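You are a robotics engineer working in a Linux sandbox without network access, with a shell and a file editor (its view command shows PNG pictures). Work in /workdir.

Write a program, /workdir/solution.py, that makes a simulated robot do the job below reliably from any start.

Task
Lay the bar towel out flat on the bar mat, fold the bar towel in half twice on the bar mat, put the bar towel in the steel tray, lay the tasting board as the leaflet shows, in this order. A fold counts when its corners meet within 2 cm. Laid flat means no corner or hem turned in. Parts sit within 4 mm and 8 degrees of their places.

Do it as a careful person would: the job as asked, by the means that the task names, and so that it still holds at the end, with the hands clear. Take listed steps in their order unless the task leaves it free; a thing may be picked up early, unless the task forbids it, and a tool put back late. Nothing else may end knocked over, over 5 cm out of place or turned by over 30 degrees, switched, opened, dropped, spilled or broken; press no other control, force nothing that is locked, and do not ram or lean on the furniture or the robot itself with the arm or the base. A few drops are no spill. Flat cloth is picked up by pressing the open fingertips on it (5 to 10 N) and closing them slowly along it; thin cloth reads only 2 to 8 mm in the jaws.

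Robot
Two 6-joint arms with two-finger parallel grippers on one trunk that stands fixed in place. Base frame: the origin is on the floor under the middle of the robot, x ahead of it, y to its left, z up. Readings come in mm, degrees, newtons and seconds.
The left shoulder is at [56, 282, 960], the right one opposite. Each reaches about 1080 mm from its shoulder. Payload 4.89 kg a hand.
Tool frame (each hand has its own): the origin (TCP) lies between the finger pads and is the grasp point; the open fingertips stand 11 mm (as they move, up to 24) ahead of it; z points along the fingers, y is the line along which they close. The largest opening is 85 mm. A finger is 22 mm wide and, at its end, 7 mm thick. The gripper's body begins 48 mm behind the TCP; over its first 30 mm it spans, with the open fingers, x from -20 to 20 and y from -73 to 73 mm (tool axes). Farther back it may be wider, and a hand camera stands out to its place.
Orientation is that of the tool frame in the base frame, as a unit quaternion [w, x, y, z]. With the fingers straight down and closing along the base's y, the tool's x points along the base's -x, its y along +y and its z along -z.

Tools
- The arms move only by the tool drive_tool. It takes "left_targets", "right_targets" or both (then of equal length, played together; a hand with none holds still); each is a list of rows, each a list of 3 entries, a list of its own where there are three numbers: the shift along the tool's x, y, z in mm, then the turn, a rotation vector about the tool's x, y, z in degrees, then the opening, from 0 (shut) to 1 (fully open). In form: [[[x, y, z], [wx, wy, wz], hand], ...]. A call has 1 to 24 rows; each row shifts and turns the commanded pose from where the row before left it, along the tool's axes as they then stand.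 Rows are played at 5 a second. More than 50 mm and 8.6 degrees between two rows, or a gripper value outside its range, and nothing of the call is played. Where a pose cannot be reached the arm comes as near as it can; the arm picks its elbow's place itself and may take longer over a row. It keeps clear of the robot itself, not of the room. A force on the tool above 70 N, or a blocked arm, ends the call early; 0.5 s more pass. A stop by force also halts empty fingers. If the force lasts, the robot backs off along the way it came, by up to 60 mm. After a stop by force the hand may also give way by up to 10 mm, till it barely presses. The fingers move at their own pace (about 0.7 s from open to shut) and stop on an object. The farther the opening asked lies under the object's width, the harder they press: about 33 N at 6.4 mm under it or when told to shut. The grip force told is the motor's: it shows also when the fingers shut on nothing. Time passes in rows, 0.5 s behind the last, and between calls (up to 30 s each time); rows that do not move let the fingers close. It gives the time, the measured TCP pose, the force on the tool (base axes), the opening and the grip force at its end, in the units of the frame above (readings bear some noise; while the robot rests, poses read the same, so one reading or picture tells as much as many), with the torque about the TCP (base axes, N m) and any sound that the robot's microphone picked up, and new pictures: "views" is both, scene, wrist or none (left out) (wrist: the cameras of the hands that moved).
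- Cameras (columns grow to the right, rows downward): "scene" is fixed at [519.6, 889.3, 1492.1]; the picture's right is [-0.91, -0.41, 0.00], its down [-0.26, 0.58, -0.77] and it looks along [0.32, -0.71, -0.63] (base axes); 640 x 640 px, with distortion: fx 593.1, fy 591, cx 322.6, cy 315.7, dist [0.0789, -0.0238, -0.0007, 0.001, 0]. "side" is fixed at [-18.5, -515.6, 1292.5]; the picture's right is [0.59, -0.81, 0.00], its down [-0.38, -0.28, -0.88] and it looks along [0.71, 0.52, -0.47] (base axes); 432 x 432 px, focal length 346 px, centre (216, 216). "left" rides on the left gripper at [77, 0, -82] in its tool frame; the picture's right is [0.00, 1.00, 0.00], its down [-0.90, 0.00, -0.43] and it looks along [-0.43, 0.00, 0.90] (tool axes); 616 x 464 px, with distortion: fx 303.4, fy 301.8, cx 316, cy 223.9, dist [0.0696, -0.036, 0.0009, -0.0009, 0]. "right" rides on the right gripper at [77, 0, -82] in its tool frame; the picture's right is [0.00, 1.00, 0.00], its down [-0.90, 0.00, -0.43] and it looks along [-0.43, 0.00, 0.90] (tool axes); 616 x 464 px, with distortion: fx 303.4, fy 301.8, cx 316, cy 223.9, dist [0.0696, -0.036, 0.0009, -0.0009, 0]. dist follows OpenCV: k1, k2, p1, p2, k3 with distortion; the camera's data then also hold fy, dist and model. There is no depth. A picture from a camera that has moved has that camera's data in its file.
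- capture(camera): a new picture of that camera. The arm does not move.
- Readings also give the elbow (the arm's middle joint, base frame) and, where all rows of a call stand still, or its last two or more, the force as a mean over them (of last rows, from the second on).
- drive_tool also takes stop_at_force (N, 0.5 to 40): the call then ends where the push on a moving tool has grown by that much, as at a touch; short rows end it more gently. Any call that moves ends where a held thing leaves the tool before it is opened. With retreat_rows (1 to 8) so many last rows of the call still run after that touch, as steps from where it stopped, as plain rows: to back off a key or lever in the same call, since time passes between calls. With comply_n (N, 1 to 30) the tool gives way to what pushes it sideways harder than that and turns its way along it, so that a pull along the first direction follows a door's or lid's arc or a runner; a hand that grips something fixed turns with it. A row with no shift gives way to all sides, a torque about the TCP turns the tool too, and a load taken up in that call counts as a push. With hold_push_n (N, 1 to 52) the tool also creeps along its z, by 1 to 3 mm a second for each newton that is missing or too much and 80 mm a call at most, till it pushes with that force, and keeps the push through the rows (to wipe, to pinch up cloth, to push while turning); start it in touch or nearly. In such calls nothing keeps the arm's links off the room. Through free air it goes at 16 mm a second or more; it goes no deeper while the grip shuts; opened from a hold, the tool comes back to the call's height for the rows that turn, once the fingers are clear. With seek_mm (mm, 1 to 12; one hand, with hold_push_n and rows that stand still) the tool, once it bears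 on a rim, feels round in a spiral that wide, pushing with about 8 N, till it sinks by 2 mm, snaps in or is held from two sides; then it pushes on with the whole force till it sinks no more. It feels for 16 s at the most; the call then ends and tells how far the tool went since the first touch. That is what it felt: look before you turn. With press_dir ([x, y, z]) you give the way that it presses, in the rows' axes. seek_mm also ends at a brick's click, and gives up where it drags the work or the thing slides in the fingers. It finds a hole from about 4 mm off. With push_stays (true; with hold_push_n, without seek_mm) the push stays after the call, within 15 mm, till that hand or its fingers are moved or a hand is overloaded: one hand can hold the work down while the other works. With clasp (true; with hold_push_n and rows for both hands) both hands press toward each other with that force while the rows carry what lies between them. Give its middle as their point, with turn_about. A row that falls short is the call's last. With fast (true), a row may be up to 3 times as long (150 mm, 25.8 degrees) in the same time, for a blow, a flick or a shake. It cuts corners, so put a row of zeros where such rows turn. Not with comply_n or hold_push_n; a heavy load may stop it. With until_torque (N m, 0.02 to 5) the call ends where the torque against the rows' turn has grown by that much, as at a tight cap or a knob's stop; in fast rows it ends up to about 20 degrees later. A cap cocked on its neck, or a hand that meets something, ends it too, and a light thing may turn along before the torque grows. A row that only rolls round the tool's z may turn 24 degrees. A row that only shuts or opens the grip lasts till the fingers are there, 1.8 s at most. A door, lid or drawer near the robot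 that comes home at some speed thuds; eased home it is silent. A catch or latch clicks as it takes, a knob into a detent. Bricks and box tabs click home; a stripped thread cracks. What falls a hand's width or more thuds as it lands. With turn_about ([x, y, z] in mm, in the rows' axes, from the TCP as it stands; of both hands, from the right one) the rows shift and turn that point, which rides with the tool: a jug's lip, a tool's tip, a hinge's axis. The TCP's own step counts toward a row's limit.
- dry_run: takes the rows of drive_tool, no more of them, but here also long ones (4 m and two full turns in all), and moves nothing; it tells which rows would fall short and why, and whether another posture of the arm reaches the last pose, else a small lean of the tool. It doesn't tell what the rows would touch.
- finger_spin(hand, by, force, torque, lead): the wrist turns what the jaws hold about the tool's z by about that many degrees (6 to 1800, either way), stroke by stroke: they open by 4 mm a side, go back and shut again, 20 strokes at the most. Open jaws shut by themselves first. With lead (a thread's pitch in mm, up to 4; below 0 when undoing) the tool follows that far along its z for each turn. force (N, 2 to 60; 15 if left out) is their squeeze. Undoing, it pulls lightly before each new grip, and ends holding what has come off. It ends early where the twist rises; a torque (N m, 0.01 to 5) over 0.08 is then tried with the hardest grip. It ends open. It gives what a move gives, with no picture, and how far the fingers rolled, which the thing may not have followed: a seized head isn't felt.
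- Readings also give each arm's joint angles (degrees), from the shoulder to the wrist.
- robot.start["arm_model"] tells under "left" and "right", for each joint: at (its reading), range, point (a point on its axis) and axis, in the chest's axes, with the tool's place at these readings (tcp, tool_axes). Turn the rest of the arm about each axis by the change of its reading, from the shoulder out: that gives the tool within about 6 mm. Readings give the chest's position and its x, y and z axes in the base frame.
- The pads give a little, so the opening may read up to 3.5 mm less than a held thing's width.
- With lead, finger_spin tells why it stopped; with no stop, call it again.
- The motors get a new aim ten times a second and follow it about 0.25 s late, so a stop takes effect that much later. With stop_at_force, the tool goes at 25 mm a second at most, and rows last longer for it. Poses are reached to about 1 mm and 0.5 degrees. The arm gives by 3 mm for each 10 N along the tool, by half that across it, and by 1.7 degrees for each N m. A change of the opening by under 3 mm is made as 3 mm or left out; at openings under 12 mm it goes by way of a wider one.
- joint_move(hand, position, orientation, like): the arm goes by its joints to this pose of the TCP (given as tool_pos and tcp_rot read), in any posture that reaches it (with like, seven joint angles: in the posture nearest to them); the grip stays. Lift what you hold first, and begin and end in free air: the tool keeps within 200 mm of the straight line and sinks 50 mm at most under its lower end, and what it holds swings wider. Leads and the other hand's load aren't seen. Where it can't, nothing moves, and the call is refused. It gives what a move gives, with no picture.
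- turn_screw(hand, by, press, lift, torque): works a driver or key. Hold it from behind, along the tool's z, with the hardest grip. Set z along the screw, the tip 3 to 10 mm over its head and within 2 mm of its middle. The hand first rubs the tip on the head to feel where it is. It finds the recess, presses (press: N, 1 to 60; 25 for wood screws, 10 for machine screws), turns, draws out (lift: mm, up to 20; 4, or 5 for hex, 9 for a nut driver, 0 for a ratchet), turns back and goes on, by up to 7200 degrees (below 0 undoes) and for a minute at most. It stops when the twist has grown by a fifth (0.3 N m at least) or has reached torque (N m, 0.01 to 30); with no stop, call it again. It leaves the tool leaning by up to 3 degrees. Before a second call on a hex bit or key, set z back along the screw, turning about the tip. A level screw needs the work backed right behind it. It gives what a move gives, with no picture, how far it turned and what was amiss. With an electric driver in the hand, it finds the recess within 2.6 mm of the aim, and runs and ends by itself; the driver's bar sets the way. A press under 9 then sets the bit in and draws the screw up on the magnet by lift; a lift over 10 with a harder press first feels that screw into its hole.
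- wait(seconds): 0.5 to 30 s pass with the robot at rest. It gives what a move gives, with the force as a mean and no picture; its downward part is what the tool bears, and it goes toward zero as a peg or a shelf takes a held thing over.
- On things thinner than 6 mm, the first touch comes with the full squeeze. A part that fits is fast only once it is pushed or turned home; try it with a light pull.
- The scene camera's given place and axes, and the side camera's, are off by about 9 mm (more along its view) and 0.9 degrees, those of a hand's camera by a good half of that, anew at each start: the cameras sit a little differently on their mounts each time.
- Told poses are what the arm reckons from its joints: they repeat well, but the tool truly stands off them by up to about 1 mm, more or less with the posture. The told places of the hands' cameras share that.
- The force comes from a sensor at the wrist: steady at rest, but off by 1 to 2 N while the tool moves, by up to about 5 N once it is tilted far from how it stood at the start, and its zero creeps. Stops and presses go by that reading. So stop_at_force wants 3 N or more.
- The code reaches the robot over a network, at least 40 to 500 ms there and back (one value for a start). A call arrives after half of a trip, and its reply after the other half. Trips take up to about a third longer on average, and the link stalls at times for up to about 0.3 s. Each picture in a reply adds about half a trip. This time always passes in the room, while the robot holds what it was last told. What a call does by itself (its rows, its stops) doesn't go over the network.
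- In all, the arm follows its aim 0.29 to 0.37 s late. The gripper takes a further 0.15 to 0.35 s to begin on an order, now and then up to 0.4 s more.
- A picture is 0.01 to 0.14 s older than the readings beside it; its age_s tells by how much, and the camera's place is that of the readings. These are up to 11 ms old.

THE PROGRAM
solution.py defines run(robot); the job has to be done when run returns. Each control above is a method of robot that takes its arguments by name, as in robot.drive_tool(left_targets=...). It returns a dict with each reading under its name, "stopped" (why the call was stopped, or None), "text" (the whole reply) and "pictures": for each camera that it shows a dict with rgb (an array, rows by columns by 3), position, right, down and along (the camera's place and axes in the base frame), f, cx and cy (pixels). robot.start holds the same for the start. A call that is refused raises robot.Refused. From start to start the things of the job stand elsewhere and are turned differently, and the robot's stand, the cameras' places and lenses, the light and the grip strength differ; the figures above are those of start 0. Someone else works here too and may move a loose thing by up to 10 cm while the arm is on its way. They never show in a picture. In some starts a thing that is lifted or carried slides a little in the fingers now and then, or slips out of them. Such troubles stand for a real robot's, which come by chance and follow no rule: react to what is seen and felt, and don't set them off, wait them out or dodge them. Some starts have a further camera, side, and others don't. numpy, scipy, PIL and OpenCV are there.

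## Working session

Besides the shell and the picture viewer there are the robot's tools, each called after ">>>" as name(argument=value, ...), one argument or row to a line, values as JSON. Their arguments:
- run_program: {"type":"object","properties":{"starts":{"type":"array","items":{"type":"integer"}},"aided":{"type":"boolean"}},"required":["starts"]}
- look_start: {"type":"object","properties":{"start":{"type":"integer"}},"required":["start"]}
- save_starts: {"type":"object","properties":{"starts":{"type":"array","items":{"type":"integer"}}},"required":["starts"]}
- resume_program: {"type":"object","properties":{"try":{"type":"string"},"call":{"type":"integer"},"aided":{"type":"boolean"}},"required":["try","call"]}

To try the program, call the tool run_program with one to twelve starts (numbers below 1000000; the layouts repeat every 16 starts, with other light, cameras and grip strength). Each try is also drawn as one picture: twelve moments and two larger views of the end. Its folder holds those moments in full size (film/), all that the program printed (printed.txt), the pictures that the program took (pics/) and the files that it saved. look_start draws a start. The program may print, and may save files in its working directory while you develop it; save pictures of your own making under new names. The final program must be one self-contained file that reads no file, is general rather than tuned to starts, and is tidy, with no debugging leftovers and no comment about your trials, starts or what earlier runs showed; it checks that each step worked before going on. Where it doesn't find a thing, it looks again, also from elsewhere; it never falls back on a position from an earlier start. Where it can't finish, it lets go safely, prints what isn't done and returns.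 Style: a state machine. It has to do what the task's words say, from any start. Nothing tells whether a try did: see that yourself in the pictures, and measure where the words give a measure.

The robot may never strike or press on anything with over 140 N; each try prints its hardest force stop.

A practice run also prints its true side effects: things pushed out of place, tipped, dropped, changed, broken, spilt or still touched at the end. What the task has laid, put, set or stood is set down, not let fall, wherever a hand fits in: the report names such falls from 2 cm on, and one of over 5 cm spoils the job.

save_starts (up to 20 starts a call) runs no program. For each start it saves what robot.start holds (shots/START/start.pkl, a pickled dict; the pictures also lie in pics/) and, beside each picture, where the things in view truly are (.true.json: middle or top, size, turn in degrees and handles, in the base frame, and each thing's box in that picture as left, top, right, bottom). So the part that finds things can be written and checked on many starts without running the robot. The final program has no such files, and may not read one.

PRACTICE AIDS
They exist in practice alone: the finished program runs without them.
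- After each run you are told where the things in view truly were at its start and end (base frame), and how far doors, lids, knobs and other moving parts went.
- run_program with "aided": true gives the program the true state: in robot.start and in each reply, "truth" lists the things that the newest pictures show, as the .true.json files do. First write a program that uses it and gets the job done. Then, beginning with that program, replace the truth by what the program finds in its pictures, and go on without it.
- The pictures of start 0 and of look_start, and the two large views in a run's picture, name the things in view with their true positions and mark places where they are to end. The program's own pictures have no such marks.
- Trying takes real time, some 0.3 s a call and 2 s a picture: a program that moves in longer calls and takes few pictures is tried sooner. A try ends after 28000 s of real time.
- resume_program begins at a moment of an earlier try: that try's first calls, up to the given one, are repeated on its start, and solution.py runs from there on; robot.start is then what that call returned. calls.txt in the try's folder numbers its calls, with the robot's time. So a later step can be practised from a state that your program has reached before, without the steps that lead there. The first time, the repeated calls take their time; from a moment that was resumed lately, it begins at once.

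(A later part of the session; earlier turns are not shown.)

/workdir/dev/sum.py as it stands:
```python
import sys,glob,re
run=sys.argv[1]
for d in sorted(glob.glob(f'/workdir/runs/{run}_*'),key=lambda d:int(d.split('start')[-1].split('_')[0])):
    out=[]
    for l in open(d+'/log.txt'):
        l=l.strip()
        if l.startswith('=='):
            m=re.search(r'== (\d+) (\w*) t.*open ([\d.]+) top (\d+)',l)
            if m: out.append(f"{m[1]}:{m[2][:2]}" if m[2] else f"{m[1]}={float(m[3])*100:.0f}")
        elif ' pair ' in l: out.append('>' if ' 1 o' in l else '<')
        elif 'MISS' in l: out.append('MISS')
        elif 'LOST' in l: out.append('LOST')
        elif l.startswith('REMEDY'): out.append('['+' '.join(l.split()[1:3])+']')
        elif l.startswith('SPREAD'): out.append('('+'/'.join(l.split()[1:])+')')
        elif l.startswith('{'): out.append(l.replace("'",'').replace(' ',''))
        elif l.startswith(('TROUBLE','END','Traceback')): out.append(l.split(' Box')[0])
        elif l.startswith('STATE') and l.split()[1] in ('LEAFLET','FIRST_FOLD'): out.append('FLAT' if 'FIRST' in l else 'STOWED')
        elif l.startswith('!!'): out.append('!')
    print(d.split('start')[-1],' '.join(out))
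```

>>> run_program(
  starts=[144,145,146,147,148,149,150,151,152,153,154,155],
  aided=true,
)

```text
start 144: the program ran to its end; ended at 579 s after 163 calls; force stops 0; side effects: none; picture: runs/060_start144/film.png
truly, at the start (base frame, mm): bar towel middle [945.0, -341.0, 761.0], its own corners [[885.0, -362.0, 741.0], [950.0, -431.0, 759.0], [985.0, -422.0, 744.0], [872.0, -274.0, 741.0]], 20% lying open; bar mat top [800.0, -10.0, 744.0], turned -90.0 degrees; towel tray top [725.0, -375.0, 744.0], turned -90.0 degrees; yellow taster glass middle [897.0, 330.0, 776.0], turned -69.0 degrees; yellow name block middle [850.0, 413.0, 756.0], turned -92.0 degrees; red taster glass middle [783.0, 565.0, 776.0], turned -75.0 degrees; red name block middle [839.0, 244.0, 756.0], turned -122.0 degrees; black taster glass middle [905.0, 250.0, 776.0], turned -104.0 degrees; black name block middle [809.0, 465.0, 756.0], turned -112.0 degrees; blue taster glass middle [928.0, 400.0, 776.0], turned -86.0 degrees; blue name block middle [807.0, 364.0, 756.0], turned -97.0 degrees; tasting board middle [705.0, 370.0, 755.0], turned -90.0 degrees; steel tray middle [725.0, -375.0, 751.0], turned -90.0 degrees
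truly, at the end (base frame, mm): bar towel middle [726.0, -371.0, 748.0], its own corners [[780.0, -289.0, 754.0], [781.0, -291.0, 747.0], [787.0, -291.0, 749.0], [785.0, -293.0, 754.0]], 26% lying open; bar mat top [800.0, -10.0, 744.0], turned -90.0 degrees; towel tray top [723.0, -375.0, 744.0], turned -90.0 degrees; yellow taster glass middle [897.0, 330.0, 776.0], turned -69.0 degrees; yellow name block middle [850.0, 413.0, 756.0], turned -92.0 degrees; red taster glass middle [783.0, 565.0, 776.0], turned -75.0 degrees; red name block middle [839.0, 244.0, 756.0], turned -122.0 degrees; black taster glass middle [905.0, 250.0, 776.0], turned -104.0 degrees; black name block middle [809.0, 465.0, 756.0], turned -112.0 degrees; blue taster glass middle [928.0, 400.0, 776.0], turned -86.0 degrees; blue name block middle [807.0, 364.0, 756.0], turned -97.0 degrees; steel tray middle [723.0, -375.0, 751.0], turned -90.0 degrees; tasting board middle [705.0, 370.0, 755.0], turned -90.0 degrees

start 145: the program ran to its end; ended at 478 s after 142 calls; force stops 0; side effects: none; picture: runs/060_start145/film.png
truly, at the start (base frame, mm): bar towel middle [945.0, -341.0, 761.0], its own corners [[885.0, -362.0, 741.0], [950.0, -431.0, 759.0], [985.0, -422.0, 744.0], [872.0, -274.0, 741.0]], 20% lying open; bar mat top [800.0, -10.0, 744.0], turned -90.0 degrees; towel tray top [725.0, -375.0, 744.0], turned -90.0 degrees; yellow taster glass middle [930.0, 329.0, 776.0], turned -81.0 degrees; yellow name block middle [849.0, 390.0, 756.0], turned -112.0 degrees; red taster glass middle [944.0, 486.0, 776.0], turned -79.0 degrees; red name block middle [800.0, 247.0, 756.0], turned -99.0 degrees; black taster glass middle [954.0, 247.0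, 776.0], turned -100.0 degrees; black name block middle [843.0, 460.0, 756.0], turned -49.0 degrees; blue taster glass middle [951.0, 413.0, 776.0], turned -109.0 degrees; blue name block middle [820.0, 312.0, 756.0], turned -109.0 degrees; steel tray middle [725.0, -375.0, 751.0], turned -90.0 degrees
truly, at the end (base frame, mm): bar towel middle [810.0, -29.0, 746.0], its own corners [[957.0, -144.0, 745.0], [930.0, 73.0, 773.0], [631.0, 86.0, 745.0], [673.0, -155.0, 754.0]], 95% lying open; bar mat top [800.0, -10.0, 744.0], turned -90.0 degrees; towel tray top [725.0, -375.0, 744.0], turned -90.0 degrees; yellow taster glass middle [930.0, 329.0, 776.0], turned -81.0 degrees; yellow name block middle [849.0, 390.0, 756.0], turned -112.0 degrees; red taster glass middle [944.0, 486.0, 776.0], turned -79.0 degrees; red name block middle [800.0, 247.0, 756.0], turned -99.0 degrees; black taster glass middle [954.0, 247.0, 776.0], turned -100.0 degrees; black name block middle [843.0, 460.0, 756.0], turned -49.0 degrees; blue taster glass middle [951.0, 413.0, 776.0], turned -109.0 degrees; blue name block middle [820.0, 312.0, 756.0], turned -109.0 degrees

start 146: the program ran to its end; ended at 579 s after 183 calls; force stops 0; side effects: none; picture: runs/060_start146/film.png
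truly, at the start (base frame, mm): bar towel middle [945.0, -341.0, 761.0], its own corners [[885.0, -362.0, 741.0], [950.0, -431.0, 759.0], [985.0, -422.0, 744.0], [872.0, -274.0, 741.0]], 20% lying open; bar mat top [800.0, -10.0, 744.0], turned -90.0 degrees; towel tray top [725.0, -375.0, 744.0], turned -90.0 degrees; yellow taster glass middle [902.0, 350.0, 776.0], turned -88.0 degrees; yellow name block middle [817.0, 400.0, 756.0], turned -75.0 degrees; red taster glass middle [800.0, 558.0, 776.0], turned -74.0 degrees; red name block middle [821.0, 246.0, 756.0], turned -89.0 degrees; black taster glass middle [891.0, 227.0, 776.0], turned -83.0 degrees; black name block middle [826.0, 482.0, 756.0], turned -92.0 degrees; blue taster glass middle [891.0, 470.0, 776.0], turned -103.0 degrees; blue name block middle [794.0, 323.0, 756.0], turned -101.0 degrees; tasting board middle [705.0, 370.0, 755.0], turned -90.0 degrees; steel tray middle [725.0, -375.0, 751.0], turned -90.0 degrees
truly, at the end (base frame, mm): bar towel middle [723.0, -378.0, 750.0], its own corners [[797.0, -313.0, 745.0], [767.0, -289.0, 750.0], [784.0, -294.0, 752.0], [765.0, -295.0, 746.0]], 26% lying open; bar mat top [800.0, -10.0, 744.0], turned -90.0 degrees; towel tray top [725.0, -375.0, 744.0], turned -90.0 degrees; yellow taster glass middle [902.0, 350.0, 776.0], turned -88.0 degrees; yellow name block middle [817.0, 400.0, 756.0], turned -75.0 degrees; red taster glass middle [800.0, 558.0, 776.0], turned -74.0 degrees; red name block middle [821.0, 246.0, 756.0], turned -89.0 degrees; black taster glass middle [891.0, 227.0, 776.0], turned -83.0 degrees; black name block middle [826.0, 482.0, 756.0], turned -92.0 degrees; blue taster glass middle [891.0, 470.0, 776.0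], turned -103.0 degrees; blue name block middle [794.0, 323.0, 756.0], turned -101.0 degrees; steel tray middle [725.0, -375.0, 751.0], turned -90.0 degrees; tasting board middle [705.0, 370.0, 755.0], turned -90.0 degrees

start 147: the program ran to its end; ended at 403 s after 115 calls; force stops 0; side effects: none; picture: runs/060_start147/film.png
truly, at the start (base frame, mm): bar towel middle [945.0, -341.0, 761.0], its own corners [[885.0, -362.0, 741.0], [950.0, -431.0, 759.0], [985.0, -422.0, 744.0], [872.0, -274.0, 741.0]], 20% lying open; bar mat top [800.0, -10.0, 744.0], turned -90.0 degrees; towel tray top [725.0, -375.0, 744.0], turned -90.0 degrees; yellow taster glass middle [871.0, 341.0, 776.0], turned -93.0 degrees; yellow name block middle [929.0, 344.0, 756.0], turned -120.0 degrees; red taster glass middle [891.0, 544.0, 776.0], turned -57.0 degrees; red name block middle [821.0, 230.0, 756.0], turned -93.0 degrees; black taster glass middle [873.0, 248.0, 776.0], turned -84.0 degrees; black name block middle [822.0, 449.0, 756.0], turned -70.0 degrees; blue taster glass middle [908.0, 436.0, 776.0], turned -66.0 degrees; blue name block middle [804.0, 319.0, 756.0], turned -119.0 degrees; tasting board middle [705.0, 370.0, 755.0], turned -90.0 degrees; steel tray middle [725.0, -375.0, 751.0], turned -90.0 degrees
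truly, at the end (base frame, mm): bar towel middle [695.0, -39.0, 758.0], its own corners [[673.0, 32.0, 750.0], [804.0, 3.0, 747.0], [684.0, -136.0, 750.0], [700.0, -120.0, 760.0]], 28% lying open; bar mat top [800.0, -10.0, 744.0], turned -90.0 degrees; towel tray top [725.0, -375.0, 744.0], turned -90.0 degrees; yellow taster glass middle [871.0, 341.0, 776.0], turned -93.0 degrees; yellow name block middle [929.0, 344.0, 756.0], turned -120.0 degrees; red taster glass middle [891.0, 544.0, 776.0], turned -57.0 degrees; red name block middle [821.0, 230.0, 756.0], turned -93.0 degrees; black taster glass middle [873.0, 248.0, 776.0], turned -84.0 degrees; black name block middle [822.0, 449.0, 756.0], turned -70.0 degrees; blue taster glass middle [908.0, 436.0, 776.0], turned -66.0 degrees; blue name block middle [804.0, 319.0, 756.0], turned -119.0 degrees

start 148: the program ran to its end; ended at 416 s after 130 calls; force stops 0; side effects: none; picture: runs/060_start148/film.png
truly, at the start (base frame, mm): bar towel middle [945.0, -341.0, 761.0], its own corners [[885.0, -362.0, 741.0], [950.0, -431.0, 759.0], [985.0, -422.0, 744.0], [872.0, -274.0, 741.0]], 20% lying open; bar mat top [800.0, -10.0, 744.0], turned -90.0 degrees; towel tray top [725.0, -375.0, 744.0], turned -90.0 degrees; yellow taster glass middle [920.0, 331.0, 776.0], turned -107.0 degrees; yellow name block middle [828.0, 399.0, 756.0], turned -109.0 degrees; red taster glass middle [842.0, 567.0, 776.0], turned -74.0 degrees; red name block middle [860.0, 258.0, 756.0], turned -106.0 degrees; black taster glass middle [928.0, 248.0, 776.0], turned -95.0 degrees; black name block middle [842.0, 496.0, 756.0], turned -120.0 degrees; blue taster glass middle [892.0,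 417.0, 776.0], turned -96.0 degrees; blue name block middle [795.0, 243.0, 756.0], turned -109.0 degrees; steel tray middle [725.0, -375.0, 751.0], turned -90.0 degrees; tasting board middle [705.0, 370.0, 755.0], turned -90.0 degrees
truly, at the end (base frame, mm): bar towel middle [797.0, -27.0, 746.0], its own corners [[959.0, -160.0, 745.0], [970.0, 98.0, 746.0], [634.0, 101.0, 753.0], [636.0, -149.0, 745.0]], 99% lying open; bar mat top [800.0, -10.0, 744.0], turned -90.0 degrees; towel tray top [725.0, -375.0, 744.0], turned -90.0 degrees; yellow taster glass middle [920.0, 331.0, 776.0], turned -107.0 degrees; yellow name block middle [828.0, 399.0, 756.0], turned -109.0 degrees; red taster glass middle [842.0, 567.0, 776.0], turned -74.0 degrees; red name block middle [860.0, 258.0, 756.0], turned -106.0 degrees; black taster glass middle [928.0, 248.0, 776.0], turned -95.0 degrees; black name block middle [842.0, 496.0, 756.0], turned -120.0 degrees; blue taster glass middle [892.0, 417.0, 776.0], turned -96.0 degrees; blue name block middle [795.0, 243.0, 756.0], turned -109.0 degrees

start 149: the program ran to its end; ended at 549 s after 159 calls; force stops 0; side effects: none; picture: runs/060_start149/film.png
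truly, at the start (base frame, mm): bar towel middle [945.0, -341.0, 761.0], its own corners [[885.0, -362.0, 741.0], [950.0, -431.0, 759.0], [985.0, -422.0, 744.0], [872.0, -274.0, 741.0]], 20% lying open; bar mat top [800.0, -10.0, 744.0], turned -90.0 degrees; towel tray top [725.0, -375.0, 744.0], turned -90.0 degrees; yellow taster glass middle [938.0, 353.0, 776.0], turned -81.0 degrees; yellow name block middle [875.0, 358.0, 756.0], turned -107.0 degrees; red taster glass middle [959.0, 512.0, 776.0], turned -91.0 degrees; red name block middle [800.0, 259.0, 756.0], turned -108.0 degrees; black taster glass middle [905.0, 234.0, 776.0], turned -62.0 degrees; black name block middle [796.0, 512.0, 756.0], turned -62.0 degrees; blue taster glass middle [920.0, 436.0, 776.0], turned -113.0 degrees; blue name block middle [805.0, 371.0, 756.0], turned -108.0 degrees; tasting board middle [705.0, 370.0, 755.0], turned -90.0 degrees; steel tray middle [725.0, -375.0, 751.0], turned -90.0 degrees
truly, at the end (base frame, mm): bar towel middle [721.0, -376.0, 750.0], its own corners [[792.0, -325.0, 745.0], [766.0, -298.0, 750.0], [779.0, -298.0, 750.0], [790.0, -301.0, 746.0]], 27% lying open; bar mat top [800.0, -10.0, 744.0], turned -90.0 degrees; towel tray top [725.0, -375.0, 744.0], turned -90.0 degrees; yellow taster glass middle [938.0, 353.0, 776.0], turned -81.0 degrees; yellow name block middle [875.0, 358.0, 756.0], turned -107.0 degrees; red taster glass middle [959.0, 512.0, 776.0], turned -91.0 degrees; red name block middle [800.0, 259.0, 756.0], turned -108.0 degrees; black taster glass middle [905.0, 234.0, 776.0], turned -62.0 degrees; black name block middle [796.0, 512.0, 756.0], turned -62.0 degrees; blue taster glass middle [920.0, 436.0,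 776.0], turned -113.0 degrees; blue name block middle [805.0, 371.0, 756.0], turned -108.0 degrees; steel tray middle [725.0, -375.0, 751.0], turned -90.0 degrees; tasting board middle [705.0, 370.0, 755.0], turned -90.0 degrees

start 150: the program ran to its end; ended at 436 s after 130 calls; force stops 0; side effects: none; picture: runs/060_start150/film.png
truly, at the start (base frame, mm): bar towel middle [945.0, -341.0, 761.0], its own corners [[885.0, -362.0, 741.0], [950.0, -431.0, 759.0], [985.0, -422.0, 744.0], [872.0, -274.0, 741.0]], 20% lying open; bar mat top [800.0, -10.0, 744.0], turned -90.0 degrees; towel tray top [725.0, -375.0, 744.0], turned -90.0 degrees; yellow taster glass middle [934.0, 344.0, 776.0], turned -85.0 degrees; yellow name block middle [861.0, 363.0, 756.0], turned -108.0 degrees; red taster glass middle [905.0, 523.0, 776.0], turned -56.0 degrees; red name block middle [848.0, 233.0, 756.0], turned -87.0 degrees; black taster glass middle [923.0, 246.0, 776.0], turned -122.0 degrees; black name block middle [822.0, 529.0, 756.0], turned -113.0 degrees; blue taster glass middle [883.0, 443.0, 776.0], turned -100.0 degrees; blue name block middle [808.0, 378.0, 756.0], turned -90.0 degrees; tasting board middle [705.0, 370.0, 755.0], turned -90.0 degrees; steel tray middle [725.0, -375.0, 751.0], turned -90.0 degrees
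truly, at the end (base frame, mm): bar towel middle [765.0, -19.0, 750.0], its own corners [[848.0, 29.0, 745.0], [815.0, 58.0, 747.0], [825.0, 60.0, 748.0], [831.0, 65.0, 745.0]], 27% lying open; bar mat top [800.0, -10.0, 744.0], turned -90.0 degrees; towel tray top [725.0, -375.0, 744.0], turned -90.0 degrees; yellow taster glass middle [934.0, 344.0, 776.0], turned -85.0 degrees; yellow name block middle [861.0, 363.0, 756.0], turned -108.0 degrees; red taster glass middle [905.0, 523.0, 776.0], turned -56.0 degrees; red name block middle [848.0, 233.0, 756.0], turned -87.0 degrees; black taster glass middle [923.0, 246.0, 776.0], turned -122.0 degrees; black name block middle [822.0, 529.0, 756.0], turned -113.0 degrees; blue taster glass middle [883.0, 443.0, 776.0], turned -100.0 degrees; blue name block middle [808.0, 378.0, 756.0], turned -90.0 degrees

start 151: the program ran to its end; ended at 578 s after 173 calls; force stops 0; side effects: none; picture: runs/060_start151/film.png
truly, at the start (base frame, mm): bar towel middle [945.0, -341.0, 761.0], its own corners [[885.0, -362.0, 741.0], [950.0, -431.0, 759.0], [985.0, -422.0, 744.0], [872.0, -274.0, 741.0]], 20% lying open; bar mat top [800.0, -10.0, 744.0], turned -90.0 degrees; towel tray top [725.0, -375.0, 744.0], turned -90.0 degrees; yellow taster glass middle [915.0, 321.0, 776.0], turned -89.0 degrees; yellow name block middle [801.0, 424.0, 756.0], turned -74.0 degrees; red taster glass middle [868.0, 527.0, 776.0], turned -96.0 degrees; red name block middle [838.0, 231.0, 756.0], turned -115.0 degrees; black taster glass middle [898.0, 225.0, 776.0], turned -99.0 degrees; black name block middle [796.0, 486.0, 756.0], turned -89.0 degrees; blue taster glass middle [878.0, 392.0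, 776.0], turned -120.0 degrees; blue name block middle [837.0, 306.0, 756.0], turned -76.0 degrees; tasting board middle [705.0, 370.0, 755.0], turned -90.0 degrees; steel tray middle [725.0, -375.0, 751.0], turned -90.0 degrees
truly, at the end (base frame, mm): bar towel middle [722.0, -372.0, 749.0], its own corners [[787.0, -292.0, 746.0], [782.0, -297.0, 746.0], [777.0, -293.0, 746.0], [769.0, -290.0, 752.0]], 26% lying open; bar mat top [800.0, -10.0, 744.0], turned -90.0 degrees; towel tray top [723.0, -375.0, 744.0], turned -90.0 degrees; yellow taster glass middle [915.0, 321.0, 776.0], turned -89.0 degrees; yellow name block middle [801.0, 424.0, 756.0], turned -74.0 degrees; red taster glass middle [868.0, 527.0, 776.0], turned -96.0 degrees; red name block middle [838.0, 231.0, 756.0], turned -115.0 degrees; black taster glass middle [898.0, 225.0, 776.0], turned -99.0 degrees; black name block middle [796.0, 486.0, 756.0], turned -89.0 degrees; blue taster glass middle [878.0, 392.0, 776.0], turned -120.0 degrees; blue name block middle [837.0, 306.0, 756.0], turned -76.0 degrees; steel tray middle [723.0, -375.0, 751.0], turned -90.0 degrees; tasting board middle [705.0, 370.0, 755.0], turned -90.0 degrees

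start 152: the program ran to its end; ended at 388 s after 123 calls; force stops 0; side effects: none; picture: runs/060_start152/film.png
truly, at the start (base frame, mm): bar towel middle [945.0, -341.0, 761.0], its own corners [[885.0, -362.0, 741.0], [950.0, -431.0, 759.0], [985.0, -422.0, 744.0], [872.0, -274.0, 741.0]], 20% lying open; bar mat top [800.0, -10.0, 744.0], turned -90.0 degrees; towel tray top [725.0, -375.0, 744.0], turned -90.0 degrees; yellow taster glass middle [902.0, 334.0, 776.0], turned -111.0 degrees; yellow name block middle [793.0, 395.0, 756.0], turned -84.0 degrees; red taster glass middle [935.0, 518.0, 776.0], turned -68.0 degrees; red name block middle [787.0, 236.0, 756.0], turned -101.0 degrees; black taster glass middle [944.0, 226.0, 776.0], turned -124.0 degrees; black name block middle [898.0, 432.0, 756.0], turned -110.0 degrees; blue taster glass middle [967.0, 418.0, 776.0], turned -104.0 degrees; blue name block middle [838.0, 288.0, 756.0], turned -87.0 degrees; steel tray middle [725.0, -375.0, 751.0], turned -90.0 degrees
truly, at the end (base frame, mm): bar towel middle [773.0, -20.0, 749.0], its own corners [[851.0, 56.0, 749.0], [821.0, 60.0, 747.0], [821.0, 62.0, 757.0], [832.0, 62.0, 745.0]], 28% lying open; bar mat top [800.0, -10.0, 744.0], turned -90.0 degrees; towel tray top [725.0, -375.0, 744.0], turned -90.0 degrees; yellow taster glass middle [902.0, 334.0, 776.0], turned -111.0 degrees; yellow name block middle [793.0, 395.0, 756.0], turned -84.0 degrees; red taster glass middle [935.0, 518.0, 776.0], turned -68.0 degrees; red name block middle [787.0, 236.0, 756.0], turned -101.0 degrees; black taster glass middle [944.0, 226.0, 776.0], turned -124.0 degrees; black name block middle [898.0, 432.0, 756.0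], turned -110.0 degrees; blue taster glass middle [967.0, 418.0, 776.0], turned -104.0 degrees; blue name block middle [838.0, 288.0, 756.0], turned -87.0 degrees

start 153: the program ran to its end; ended at 456 s after 156 calls; force stops 0; side effects: none; picture: runs/060_start153/film.png
truly, at the start (base frame, mm): bar towel middle [945.0, -341.0, 761.0], its own corners [[885.0, -362.0, 741.0], [950.0, -431.0, 759.0], [985.0, -422.0, 744.0], [872.0, -274.0, 741.0]], 20% lying open; bar mat top [800.0, -10.0, 744.0], turned -90.0 degrees; towel tray top [725.0, -375.0, 744.0], turned -90.0 degrees; yellow taster glass middle [965.0, 345.0, 776.0], turned -90.0 degrees; yellow name block middle [889.0, 340.0, 756.0], turned -70.0 degrees; red taster glass middle [944.0, 523.0, 776.0], turned -81.0 degrees; red name block middle [803.0, 252.0, 756.0], turned -75.0 degrees; black taster glass middle [879.0, 237.0, 776.0], turned -52.0 degrees; black name block middle [890.0, 406.0, 756.0], turned -126.0 degrees; blue taster glass middle [970.0, 414.0, 776.0], turned -100.0 degrees; blue name block middle [818.0, 314.0, 756.0], turned -124.0 degrees; tasting board middle [705.0, 370.0, 755.0], turned -90.0 degrees; steel tray middle [725.0, -375.0, 751.0], turned -90.0 degrees
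truly, at the end (base frame, mm): bar towel middle [885.0, -43.0, 752.0], its own corners [[975.0, -202.0, 745.0], [842.0, -102.0, 758.0], [751.0, 99.0, 749.0], [981.0, 93.0, 745.0]], 61% lying open; bar mat top [800.0, -10.0, 744.0], turned -90.0 degrees; towel tray top [725.0, -375.0, 744.0], turned -90.0 degrees; yellow taster glass middle [965.0, 345.0, 776.0], turned -90.0 degrees; yellow name block middle [889.0, 340.0, 756.0], turned -70.0 degrees; red taster glass middle [944.0, 523.0, 776.0], turned -81.0 degrees; red name block middle [803.0, 252.0, 756.0], turned -75.0 degrees; black taster glass middle [879.0, 237.0, 776.0], turned -52.0 degrees; black name block middle [890.0, 406.0, 756.0], turned -126.0 degrees; blue taster glass middle [970.0, 414.0, 776.0], turned -100.0 degrees; blue name block middle [818.0, 314.0, 756.0], turned -124.0 degrees

start 154: the program ran to its end; ended at 412 s after 124 calls; force stops 0; side effects: none; picture: runs/060_start154/film.png
truly, at the start (base frame, mm): bar towel middle [945.0, -341.0, 761.0], its own corners [[885.0, -362.0, 741.0], [950.0, -431.0, 759.0], [985.0, -422.0, 744.0], [872.0, -274.0, 741.0]], 20% lying open; bar mat top [800.0, -10.0, 744.0], turned -90.0 degrees; towel tray top [725.0, -375.0, 744.0], turned -90.0 degrees; yellow taster glass middle [900.0, 346.0, 776.0], turned -101.0 degrees; yellow name block middle [801.0, 421.0, 756.0], turned -84.0 degrees; red taster glass middle [908.0, 506.0, 776.0], turned -63.0 degrees; red name block middle [789.0, 228.0, 756.0], turned -92.0 degrees; black taster glass middle [902.0, 275.0, 776.0], turned -85.0 degrees; black name block middle [835.0, 509.0, 756.0], turned -66.0 degrees; blue taster glass middle [881.0, 413.0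, 776.0], turned -88.0 degrees; blue name block middle [801.0, 350.0, 756.0], turned -64.0 degrees; steel tray middle [725.0, -375.0, 751.0], turned -90.0 degrees; tasting board middle [705.0, 370.0, 755.0], turned -90.0 degrees
truly, at the end (base frame, mm): bar towel middle [720.0, -28.0, 748.0], its own corners [[607.0, 135.0, 741.0], [845.0, 140.0, 745.0], [841.0, -196.0, 745.0], [618.0, -187.0, 745.0]], 85% lying open; bar mat top [800.0, -10.0, 744.0], turned -90.0 degrees; towel tray top [725.0, -375.0, 744.0], turned -90.0 degrees; yellow taster glass middle [900.0, 346.0, 776.0], turned -101.0 degrees; yellow name block middle [801.0, 421.0, 756.0], turned -84.0 degrees; red taster glass middle [908.0, 506.0, 776.0], turned -63.0 degrees; red name block middle [789.0, 228.0, 756.0], turned -92.0 degrees; black taster glass middle [902.0, 275.0, 776.0], turned -85.0 degrees; black name block middle [835.0, 509.0, 756.0], turned -66.0 degrees; blue taster glass middle [881.0, 413.0, 776.0], turned -88.0 degrees; blue name block middle [801.0, 350.0, 756.0], turned -64.0 degrees

start 155: the program ran to its end; ended at 460 s after 143 calls; force stops 0; side effects: none; picture: runs/060_start155/film.png
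truly, at the start (base frame, mm): bar towel middle [945.0, -341.0, 761.0], its own corners [[885.0, -362.0, 741.0], [950.0, -431.0, 759.0], [985.0, -422.0, 744.0], [872.0, -274.0, 741.0]], 20% lying open; bar mat top [800.0, -10.0, 744.0], turned -90.0 degrees; towel tray top [725.0, -375.0, 744.0], turned -90.0 degrees; yellow taster glass middle [890.0, 323.0, 776.0], turned -86.0 degrees; yellow name block middle [952.0, 323.0, 756.0], turned -68.0 degrees; red taster glass middle [838.0, 567.0, 776.0], turned -100.0 degrees; red name block middle [809.0, 259.0, 756.0], turned -129.0 degrees; black taster glass middle [875.0, 251.0, 776.0], turned -87.0 degrees; black name block middle [826.0, 446.0, 756.0], turned -64.0 degrees; blue taster glass middle [918.0, 409.0, 776.0], turned -62.0 degrees; blue name block middle [930.0, 240.0, 756.0], turned -91.0 degrees; tasting board middle [705.0, 370.0, 755.0], turned -90.0 degrees; steel tray middle [725.0, -375.0, 751.0], turned -90.0 degrees
truly, at the end (base frame, mm): bar towel middle [769.0, -22.0, 750.0], its own corners [[821.0, 60.0, 757.0], [850.0, 40.0, 745.0], [814.0, 60.0, 745.0], [831.0, 53.0, 745.0]], 26% lying open; bar mat top [800.0, -10.0, 744.0], turned -90.0 degrees; towel tray top [725.0, -375.0, 744.0], turned -90.0 degrees; yellow taster glass middle [890.0, 323.0, 776.0], turned -86.0 degrees; yellow name block middle [952.0, 323.0, 756.0], turned -68.0 degrees; red taster glass middle [838.0, 567.0, 776.0], turned -100.0 degrees; red name block middle [809.0, 259.0, 756.0], turned -129.0 degrees; black taster glass middle [875.0, 251.0, 776.0], turned -87.0 degrees; black name block middle [826.0, 446.0, 756.0], turned -64.0 degrees; blue taster glass middle [918.0, 409.0, 776.0], turned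 -62.0 degrees; blue name block middle [930.0, 240.0, 756.0], turned -91.0 degrees
```

```bash
cd /workdir; python3 dev/sum.py 060 | cut -c1-260; for d in runs/060_*; do echo -n "${d: -3} "; sed -n '/^TRIAL/,$p' $d/log.txt | grep -E "^TRIAL|^RESULT| nip | under " | sed -E 's/^[0-9]+s #[0-9]+ //; s/\[[^]]*\] //; s/ top [0-9]+//' | tr '\n' '|' | sed 's/TRIAL/\n   /g'; echo; done
```

```text
144 0=20 1=34 > ! ! 2=41 > ! MISS 3=41 > ! MISS 4=41 > ! MISS 5=41 > ! MISS 6=41 < 7=56 > 8=79 < 9=88 10=97 < 11=87 12=100 FLAT 13:FI (2) 14:SE (5/9) 15:ST (5/8) 16:ST (7/9) TROUBLE enough END 579.0 1740
145 0=20 1=36 < 2=45 > 3=91 > 4=91 5=100 > 6=88 < 7=84 8=98 < MISS 9=95 > 10=89 11=100 < 12=83 13=83 > 14=90 15=95 < ! MISS 16=95 < ! MISS 17=95 < ! MISS 18=95 TROUBLE time END 477.7 1104
146 0=20 1=29 < 2=61 > ! ! 3=66 < 4=84 5=90 > ! ! 6=83 7=100 > ! 8=91 9=100 FLAT 10:FI (7) ! 11:SE (21/23) 12:ST (31/31) 13:ST (31/31) 14:ST (38/39) TROUBLE enough END 579.2 1745
147 0=20 1=37 > 2=46 < MISS 3=46 < 4=69 > ! 5=88 6=98 FLAT 7:FI (3) ! 8:SE (20/20) 9=27 < MISS 10=27 < 11=26 < 12=28 TROUBLE time END 402.7 1239
148 0=20 1=29 < 2=56 > 3=74 < 4=66 > 5=80 < 6=79 7=82 > 8=89 9=99 FLAT 10:FI (38) 11=53 > 12=63 < 13=92 14=99 TROUBLE time END 415.5 1112
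149 0=20 1=32 > 2=56 < LOST ! ! ! 3=24 < 4=31 < 5=71 > MISS 6=68 > 7=82 > 8=79 9=100 FLAT 10:FI (8) ! 11:SE (5/9) 12:ST (13/14) 13:ST (37/38) TROUBLE enough END 548.7 1685
150 0=20 1=42 > 2=47 < 3=73 > 4=87 5=98 < 6=90 7=95 > 8=92 9=100 FLAT 10:FI (34) 11:SE (34/34) 12:ST (44/44) TROUBLE messy END 435.6 1184
151 0=20 1=35 < 2=45 > ! ! 3=42 > 4=79 5=95 > 6=88 7=100 FLAT 8:FI (7) ! 9:SE (25/25) 10:ST (17/18) 11:ST (20/20) 12:ST (18/19) TROUBLE enough END 578.0 1771
152 0=20 1=33 > MISS 2=34 > 3=59 < 4=52 > MISS 5=51 > 6=90 7=100 FLAT ! 8:FI (10) 9:SE (16/19) 10:ST (31/32) TROUBLE messy END 388.2 1104
153 0=20 1=38 < 2=53 > ! 3=41 > 4=40 < 5=61 > ! ! 6=62 < ! MISS 7=62 < ! MISS 8=62 < ! MISS 9=62 < ! MISS 10=62 < ! MISS 11=62 12=62 < ! MISS 13=62 < ! MISS 14=62 < ! MISS 15=62 < ! MISS 16=62 < ! MISS 17=62 < ! MISS 18=62 19=32 < 20=47 > 21=61 TROUBLE time EN
154 0=20 1=30 > MISS 2=29 < 3=44 > 4=68 < 5=68 > ! ! 6=85 7=99 < 8=87 9=97 FLAT 10:FI (4) 11=50 > 12=90 13=98 < 14=85 TROUBLE time END 412.2 1153
155 0=20 1=36 < 2=45 > 3=50 < 4=87 5=92 > 6=91 7=100 FLAT 8:FI (9) ! 9:SE (20/20) 10:ST (24/30) 11:ST (41/41) TROUBLE messy END 459.7 1415
144 
    Rs 1,1 -4,-1 -1,-2|nip o 85.2 3.1|under left o 5.2 3.1|under right o 5.2 4.0|RESULT True 4,0 -1,2 2,-1|
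    Lf 4,0 -1,2 2,-1|nip o 7.9 85.2|under right o 8.4 4.3|under left o 6.0 4.3|RESULT tray LEAFLET 6,0 -1,2 4,-2|
145 
146 
    Rf -3,-3 18,-7 14,-3|nip o 85.3 4.4|under left o 4.4 4.4|under right o 4.4 12.5|RESULT True -21,12 -5,13 -25,18|
    Ls -21,12 -5,13 -25,18|nip o 4.4 85.3|under right o 4.4 4.7|under left o 4.7 4.7|RESULT True -26,7 -9,11 -26,17|
    Rs -26,7 -9,11 -26,17|nip o 85.3 2.3|under left o 5.2 2.3|under right o 5.2 3.6|RESULT tray LEAFLET -32,18 -13,19 -30,24|
147 
148 
149 
    Ls -1,-1 -3,0 2,2|nip o 2.8 85.2|under right o 2.8 3.6|under left o 4.8 3.6|RESULT True 5,-3 -8,0 4,2|
    Rf 5,-3 -8,0 4,2|nip o 84.8 3.2|under left o 4.4 3.2|under right o 4.4 3.6|RESULT tray LEAFLET -2,24 -26,27 -13,27|
150 
    Rf -2,23 -20,28 -20,20|nip o 82.8 3.2|under left o 4.0 2.9|under right o 4.0 3.6|RESULT True -23,31 -17,36 -33,29|
151 
    Lf -21,10 -24,5 -7,4|nip o 3.1 85.2|under right o 3.1 3.1|under left o 12.1 3.1|RESULT True -17,3 -14,0 -16,4|
    Rs -17,3 -14,0 -16,4|nip o 85.2 12.1|under left o 9.6 11.5|under right o 4.0 3.7|RESULT True -20,2 -11,-3 -17,4|
    Ls -20,2 -11,-3 -17,4|nip o 3.1 85.2|under right o 3.1 4.3|under left o 4.3 4.3|RESULT tray LEAFLET -10,-1 -5,-5 -18,2|
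152 
    Rs 9,4 -7,4 -7,4|nip o 84.0 3.7|under left o 11.6 3.7|under right o 11.6 12.2|RESULT True 19,-6 -11,-2 -11,0|
153 
154 
155 
    Lf 15,-8 -4,-3 6,-6|nip o 11.8 85.1|under right o 11.8 4.1|under left o 10.4 4.1|RESULT True -8,5 -24,-1 -13,8|
    Rf -8,5 -24,-1 -13,8|nip o 85.1 4.4|under left o 4.8 3.7|under right o 4.8 14.1|RESULT True -19,13 -36,20 -29,20|
```

```bash
cd /workdir; grep -h '!!' runs/060_*/log.txt | sed -E 's/^ *!! [0-9]+ //; s/[0-9.]+//g' | cut -c1-110 | sort | uniq -c | sort -rn; grep -B3 -A1 '!!' runs/060_start153/log.txt | sed -n 12,30p | cut -c1-330;  grep -B1 -A1 '!!' runs/060_start14[45]/log.txt | cut -c20-330 | head -24
```

```text
     13 left hand out of reach, approached as far as the arm can: row  (row : joint  at its end ( is at the shoulder);
     11 right hand out of reach, approached as far as the arm can: row  (row : the arm would meet the other arm; short
      8 stopped in row  (right hand): the held thing left the tool; the commanded pose is now the measured one
      8 left hand out of reach, approached as far as the arm can: row  (row : the arm would meet the other arm; short 
      2 stopped in row  (left hand): the held thing left the tool; the commanded pose is now the measured one
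== 6  t247 #81 real665 (906 -98 748) (836 -123 764) (733 137 747) (874 48 745) open 0.62 top 777
247s #81 edges 0.2 0.2 0.2 0.2 stalls 1 o 85.2 85.2
247s #81 pair [772. 112.] [963.  44.] -1 o 85.2 85.2
   !! 82 right hand out of reach, approached as far as the arm can: row 7 (row 7: the arm would meet the other arm; short by 24.0 mm and 2.0 degrees)
250s #82 MISS o 52.8 52.1
== 7  t255 #84 real673 (906 -98 748) (836 -123 764) (733 137 747) (874 48 745) open 0.62 top 777
255s #84 edges 0.3 0.2 0.2 0.1 stalls 2 o 85.2 85.2
255s #84 pair [771. 114.] [963.  44.] -1 o 85.2 85.2
   !! 85 right hand out of reach, approached as far as the arm can: row 7 (row 7: the arm would meet the other arm; short by 23.0 mm and 2.0 degrees)
258s #85 MISS o 52.1 52.3
== 8  t262 #87 real683 (906 -98 748) (836 -123 764) (733 137 747) (874 48 745) open 0.62 top 777
262s #87 edges 0.3 0.2 0.2 0.1 stalls 3 o 84.7 85.2
262s #87 pair [774. 105.] [962.  44.] -1 o 84.7 85.2
   !! 88 right hand out of reach, approached as far as the arm can: row 7 (row 7: the arm would meet the other arm; short by 22.0 mm and 2.0 degrees)
265s #88 MISS o 52.8 52.1
== 9  t270 #90 real691 (906 -98 748) (836 -123 764) (733 137 747) (874 48 745) open 0.62 top 777
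270s #90 edges 0.3 0.2 0.2 0.1 stalls 4 o 85.2 85.2
270s #90 pair [775. 105.] [963.  45.] -1 o 85.2 85.2
   !! 91 right hand out of reach, approached as far as the arm can: row 7 (row 7: the arm would meet the other arm; short by 23.0 mm and 2.0 degrees)
og.txt-98s #28 taut 114.0 116.2 o 4.8 2.9
og.txt:   !! 32 left hand out of reach, approached as far as the arm can: row 4 (row 4: joint 3 at its end (1 is at the shoulder); short by 20.0 mm and 0.0 degrees)
og.txt:   !! 33 left hand out of reach, approached as far as the arm can: row 3 (row 3: joint 3 at its end (1 is at the shoulder); short by 40.0 mm and 0.0 degrees) | right hand out of reach, approached as far as the arm can: row 3 (row 3: joint 3 at its end (1 is at the shou
og.txt-== 2  t116 #34 real297 (914 38 755) (870 41 745) (732 -90 745) (842 -147 745) open 0.41 top 780

og.txt-116s #34 pair [766. -97.] [963. -60.] 1 o 84.8 84.8
og.txt:   !! 35 left hand out of reach, approached as far as the arm can: row 7 (row 7: the arm would meet the other arm; short by 25.0 mm and 2.0 degrees) | right hand out of reach, approached as far as the arm can: row 7 (row 7: the arm would meet the other arm; short by 4.
og.txt-119s #35 MISS o 52.0 52.0

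og.txt-125s #37 pair [768. -97.] [963. -61.] 1 o 85.2 85.2
og.txt:   !! 38 left hand out of reach, approached as far as the arm can: row 7 (row 7: the arm would meet the other arm; short by 25.0 mm and 2.0 degrees) | right hand out of reach, approached as far as the arm can: row 7 (row 7: the arm would meet the other arm; short by 4.
og.txt-128s #38 MISS o 52.4 52.0

og.txt-134s #40 pair [766. -96.] [963. -60.] 1 o 85.2 85.2
og.txt:   !! 41 left hand out of reach, approached as far as the arm can: row 7 (row 7: the arm would meet the other arm; short by 24.0 mm and 2.0 degrees)
og.txt-137s #41 MISS o 52.4 52.0

og.txt-142s #43 pair [766. -96.] [962. -60.] 1 o 85.2 85.2
og.txt:   !! 44 left hand out of reach, approached as far as the arm can: row 7 (row 7: the arm would meet the other arm; short by 22.0 mm and 2.0 degrees)
og.txt-146s #44 MISS o 52.4 52.8

og.txt-448s #131 pair [ 940. -112.] [ 685. -139.] -1 o 84.6 85.0
og.txt:   !! 132 left hand out of reach, approached as far as the arm can: row 8 (row 8: the arm would meet the other arm; short by 37.0 mm and 1.0 degrees)
og.txt-451s #132 MISS o 48.0 48.0
```

```bash
cd /workdir; F=""; for s in 144 146 147 148 149 150 151 152 154 155; do for n in $(grep -E "^== [0-9]+ (FIRST|SECOND|STOW)" runs/060_start$s/log.txt | awk '{printf "%02d ", $2}'); do F="$F runs/060_start$s/top$n.png"; done; done; python3 - $F <<'E'
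import sys
from PIL import Image
ims=[Image.open(f) for f in sys.argv[1:]]
ims=[im.crop((100,60,380,400)) if True else im for im in ims]
from PIL import ImageDraw
W=8; m=Image.new('RGB',(240*W,290*((len(ims)+W-1)//W)))
for i,(im,f) in enumerate(zip(ims,sys.argv[1:])):
    im=im.resize((240,290)); ImageDraw.Draw(im).text((2,2),f[14:],fill=(255,255,0)); m.paste(im,(i%W*240,i//W*290))
m.save('view/m.png')
E
```

```text
(no output)
```

View /workdir/view/m.png

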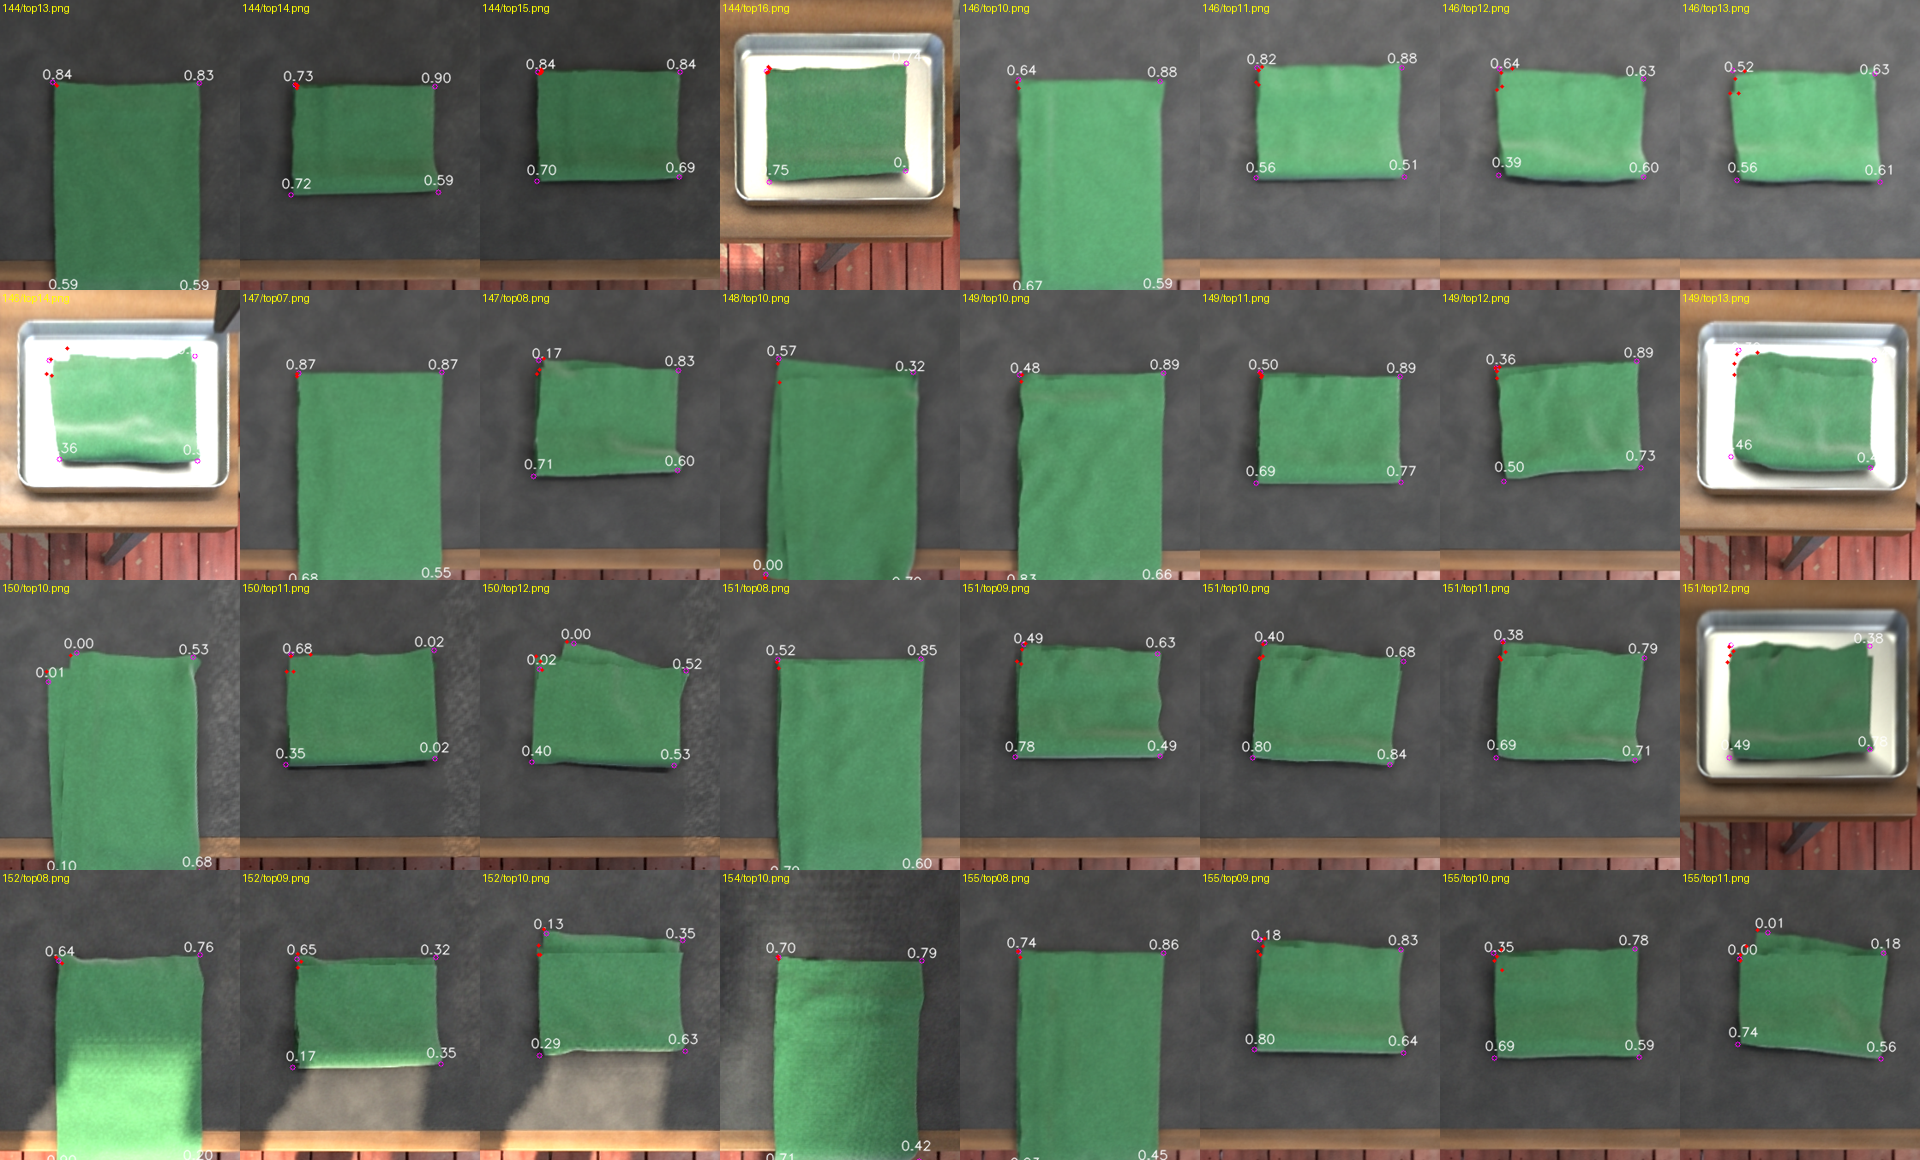

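```bash
cd /workdir; for s in 148 150 149; do echo "#### $s"; grep -B3 -A4 -m1 "STATE FIRST_FOLD" runs/060_start$s/log.txt | cut -c1-150; n=$(grep -m1 "STATE FIRST_FOLD" runs/060_start$s/log.txt | sed -E 's/.*#([0-9]+).*/\1/'); awk -v n=$n '$1>n && $1<n+8' runs/060_start$s/spy.txt | cut -c1-140; done
```

```text
#### 148
280s #90 flat? 0.9 [ 7. 11. 17.  0.] [307. 255.] -11.7 0.1 o 85.2 85.2
== 9  t291 #94 real779 (969 88 745) (958 -166 745) (623 -148 745) (636 93 756) open 0.99 top 756
291s #94 flat? 1.0 [3. 6. 6. 5.] [333. 255.] -4.3 0.0 o 85.2 85.2
STATE FIRST_FOLD t291 #94 real779
305s #97 grip 9.2 3.9 o 2.0 3.6
312s #98 grip 30.5 3.6 o 2.0 3.2
314s #99 grip 30.3 29.6 o 2.0 2.0
331s #103 NEAT? [701. -10.] -1.4 [263. 166.] 73 [276. 172.] [ 7. 14.  1. 12.] o 85.2 85.2
95 295.1 drive_tool l [806.  74. 774.] o30.8 g0 f[0. 0. 0.] r [ 799. -142.  773.] o31.2 g0 f[-0.  0.  1.] 
96 297.9 drive_tool l [805.  73. 770.] o13.2 g3 f[-1.  0.  6.] r [ 800. -143.  769.] o13.2 g2 f[2. 0. 6.] 
97 305.4 drive_tool l [805.  73. 770.] o2.0 g9 f[ 0. -1.  3.] r [ 799. -142.  769.] o3.6 g4 f[ 0. -0.  4.] 
98 312.1 drive_tool l [806.  73. 771.] o2.0 g30 f[ 0. -0.  1.] r [ 799. -142.  770.] o3.2 g4 f[-0.  0.  1.] 
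99 314.4 drive_tool l [806.  73. 771.] o2.0 g30 f[-0. -1.  1.] r [ 799. -142.  772.] o2.0 g30 f[-1. -0.  1.] 
100 319.9 drive_tool l [586. 146. 941.] o1.6 g30 f[1. 0. 0.] r [798. 143. 940.] o2.0 g30 f[-2. -0.  0.] 
101 325.2 drive_tool l [ 583. -101.  779.] o1.6 g30 f[1. 0. 2.] r [ 802. -102.  778.] o2.0 g30 f[-2. -0.  0.] 
#### 150
292s #87 flat? 1.0 [3. 1. 5. 0.] [308. 257.] -3.9 0.1 o 85.2 85.2
== 9  t304 #91 real775 (964 -155 745) (964 99 747) (628 103 745) (627 -155 745) open 1.0 top 750
304s #91 flat? 1.0 [3. 0. 2. 3.] [336. 258.] -2.1 0.0 o 85.2 85.2
STATE FIRST_FOLD t304 #91 real775
318s #94 grip 18.2 31.2 o 2.3 2.0
335s #98 NEAT? [702. -11.] 1.9 [255. 167.] 82 [265. 176.] [11.  6.  3.  2.] o 84.8 85.2
== 10 FIRST_FOLD t335 #98 real863 (832 48 745) (577 62 743) (561 63 722) (813 76 746) open 0.53 top 760
SPREAD 34
92 307.8 drive_tool l [800.  83. 774.] o31.2 g0 f[-0.  0. -0.] r [ 801. -138.  774.] o30.8 g0 f[0. 0. 0.] 
93 310.6 drive_tool l [800.  82. 770.] o14.4 g2 f[-0.  1.  6.] r [ 801. -138.  771.] o14.4 g3 f[-2.  1.  6.] 
94 317.9 drive_tool l [800.  82. 771.] o2.3 g18 f[-1. -1.  4.] r [ 800. -138.  771.] o2.0 g31 f[0. 1. 4.] 
95 323.5 drive_tool l [585. 144. 940.] o2.3 g18 f[2. 1. 1.] r [801. 145. 939.] o1.6 g30 f[-2.  0.  0.] 
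96 328.8 drive_tool l [ 585. -102.  776.] o2.3 g19 f[2. 1. 2.] r [ 806. -102.  777.] o1.6 g30 f[-2.  2.  0.] 
97 331.8 drive_tool l [ 582. -119.  878.] o22.4 g0 f[-0. -0.  2.] r [ 808. -120.  879.] o21.6 g0 f[-0.  1. -1.] 
98 334.6 drive_tool l [ 720.  129. 1140.] o84.8 g0 f[ 0. -0.  0.] r [ 722. -149. 1139.] o85.2 g0 f[ 0.  1. -0.] 
#### 149
299s #87 flat? 0.8 [ 2.  2. 12.  6.] [210. 327.] -10.8 0.1 o 85.2 84.8
== 9  t311 #91 real844 (895 -191 748) (640 -195 745) (641 142 745) (896 132 745) open 1.0 top 755
311s #91 flat? 1.0 [7. 1. 2. 6.] [257. 334.] -5.1 0.0 o 85.2 84.8
STATE FIRST_FOLD t311 #91 real844
326s #94 grip 42.3 11.9 o 2.0 2.8
329s #95 grip 43.3 42.6 o 2.0 2.0
345s #99 NEAT? [696. -21.] -0.3 [251. 167.] 97 [256. 170.] [ 6.  1. 10.  0.] o 85.2 85.2
== 10 FIRST_FOLD t345 #99 real962 (821 58 745) (567 57 734) (566 63 735) (813 59 747) open 0.49 top 757
92 314.9 drive_tool l [656. -28. 774.] o30.8 g0 f[0. 1. 0.] r [876. -31. 774.] o31.6 g0 f[-0.  0.  0.] 
93 318.4 drive_tool l [657. -27. 771.] o13.2 g2 f[1. 3. 6.] r [878. -33. 770.] o13.2 g2 f[ 0. -4.  6.] 
94 326.5 drive_tool l [658. -27. 771.] o2.0 g42 f[0. 2. 2.] r [877. -31. 770.] o2.8 g12 f[-0. -0.  4.] 
95 329.1 drive_tool l [658. -27. 771.] o2.0 g43 f[0. 2. 2.] r [877. -31. 770.] o2.0 g43 f[0. 0. 0.] 
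96 334.7 drive_tool l [584. 131. 914.] o2.0 g43 f[-0.  0.  0.] r [800. 129. 917.] o2.0 g43 f[ 0. -0.  0.] 
97 339.5 drive_tool l [ 583. -102.  777.] o2.0 g42 f[-0.  1.  1.] r [ 804. -104.  779.] o2.0 g43 f[-1. -0.  0.] 
98 342.5 drive_tool l [ 580. -120.  879.] o22.0 g0 f[-1.  1.  0.] r [ 806. -121.  881.] o22.0 g0 f[-0. -1.  0.] 
```

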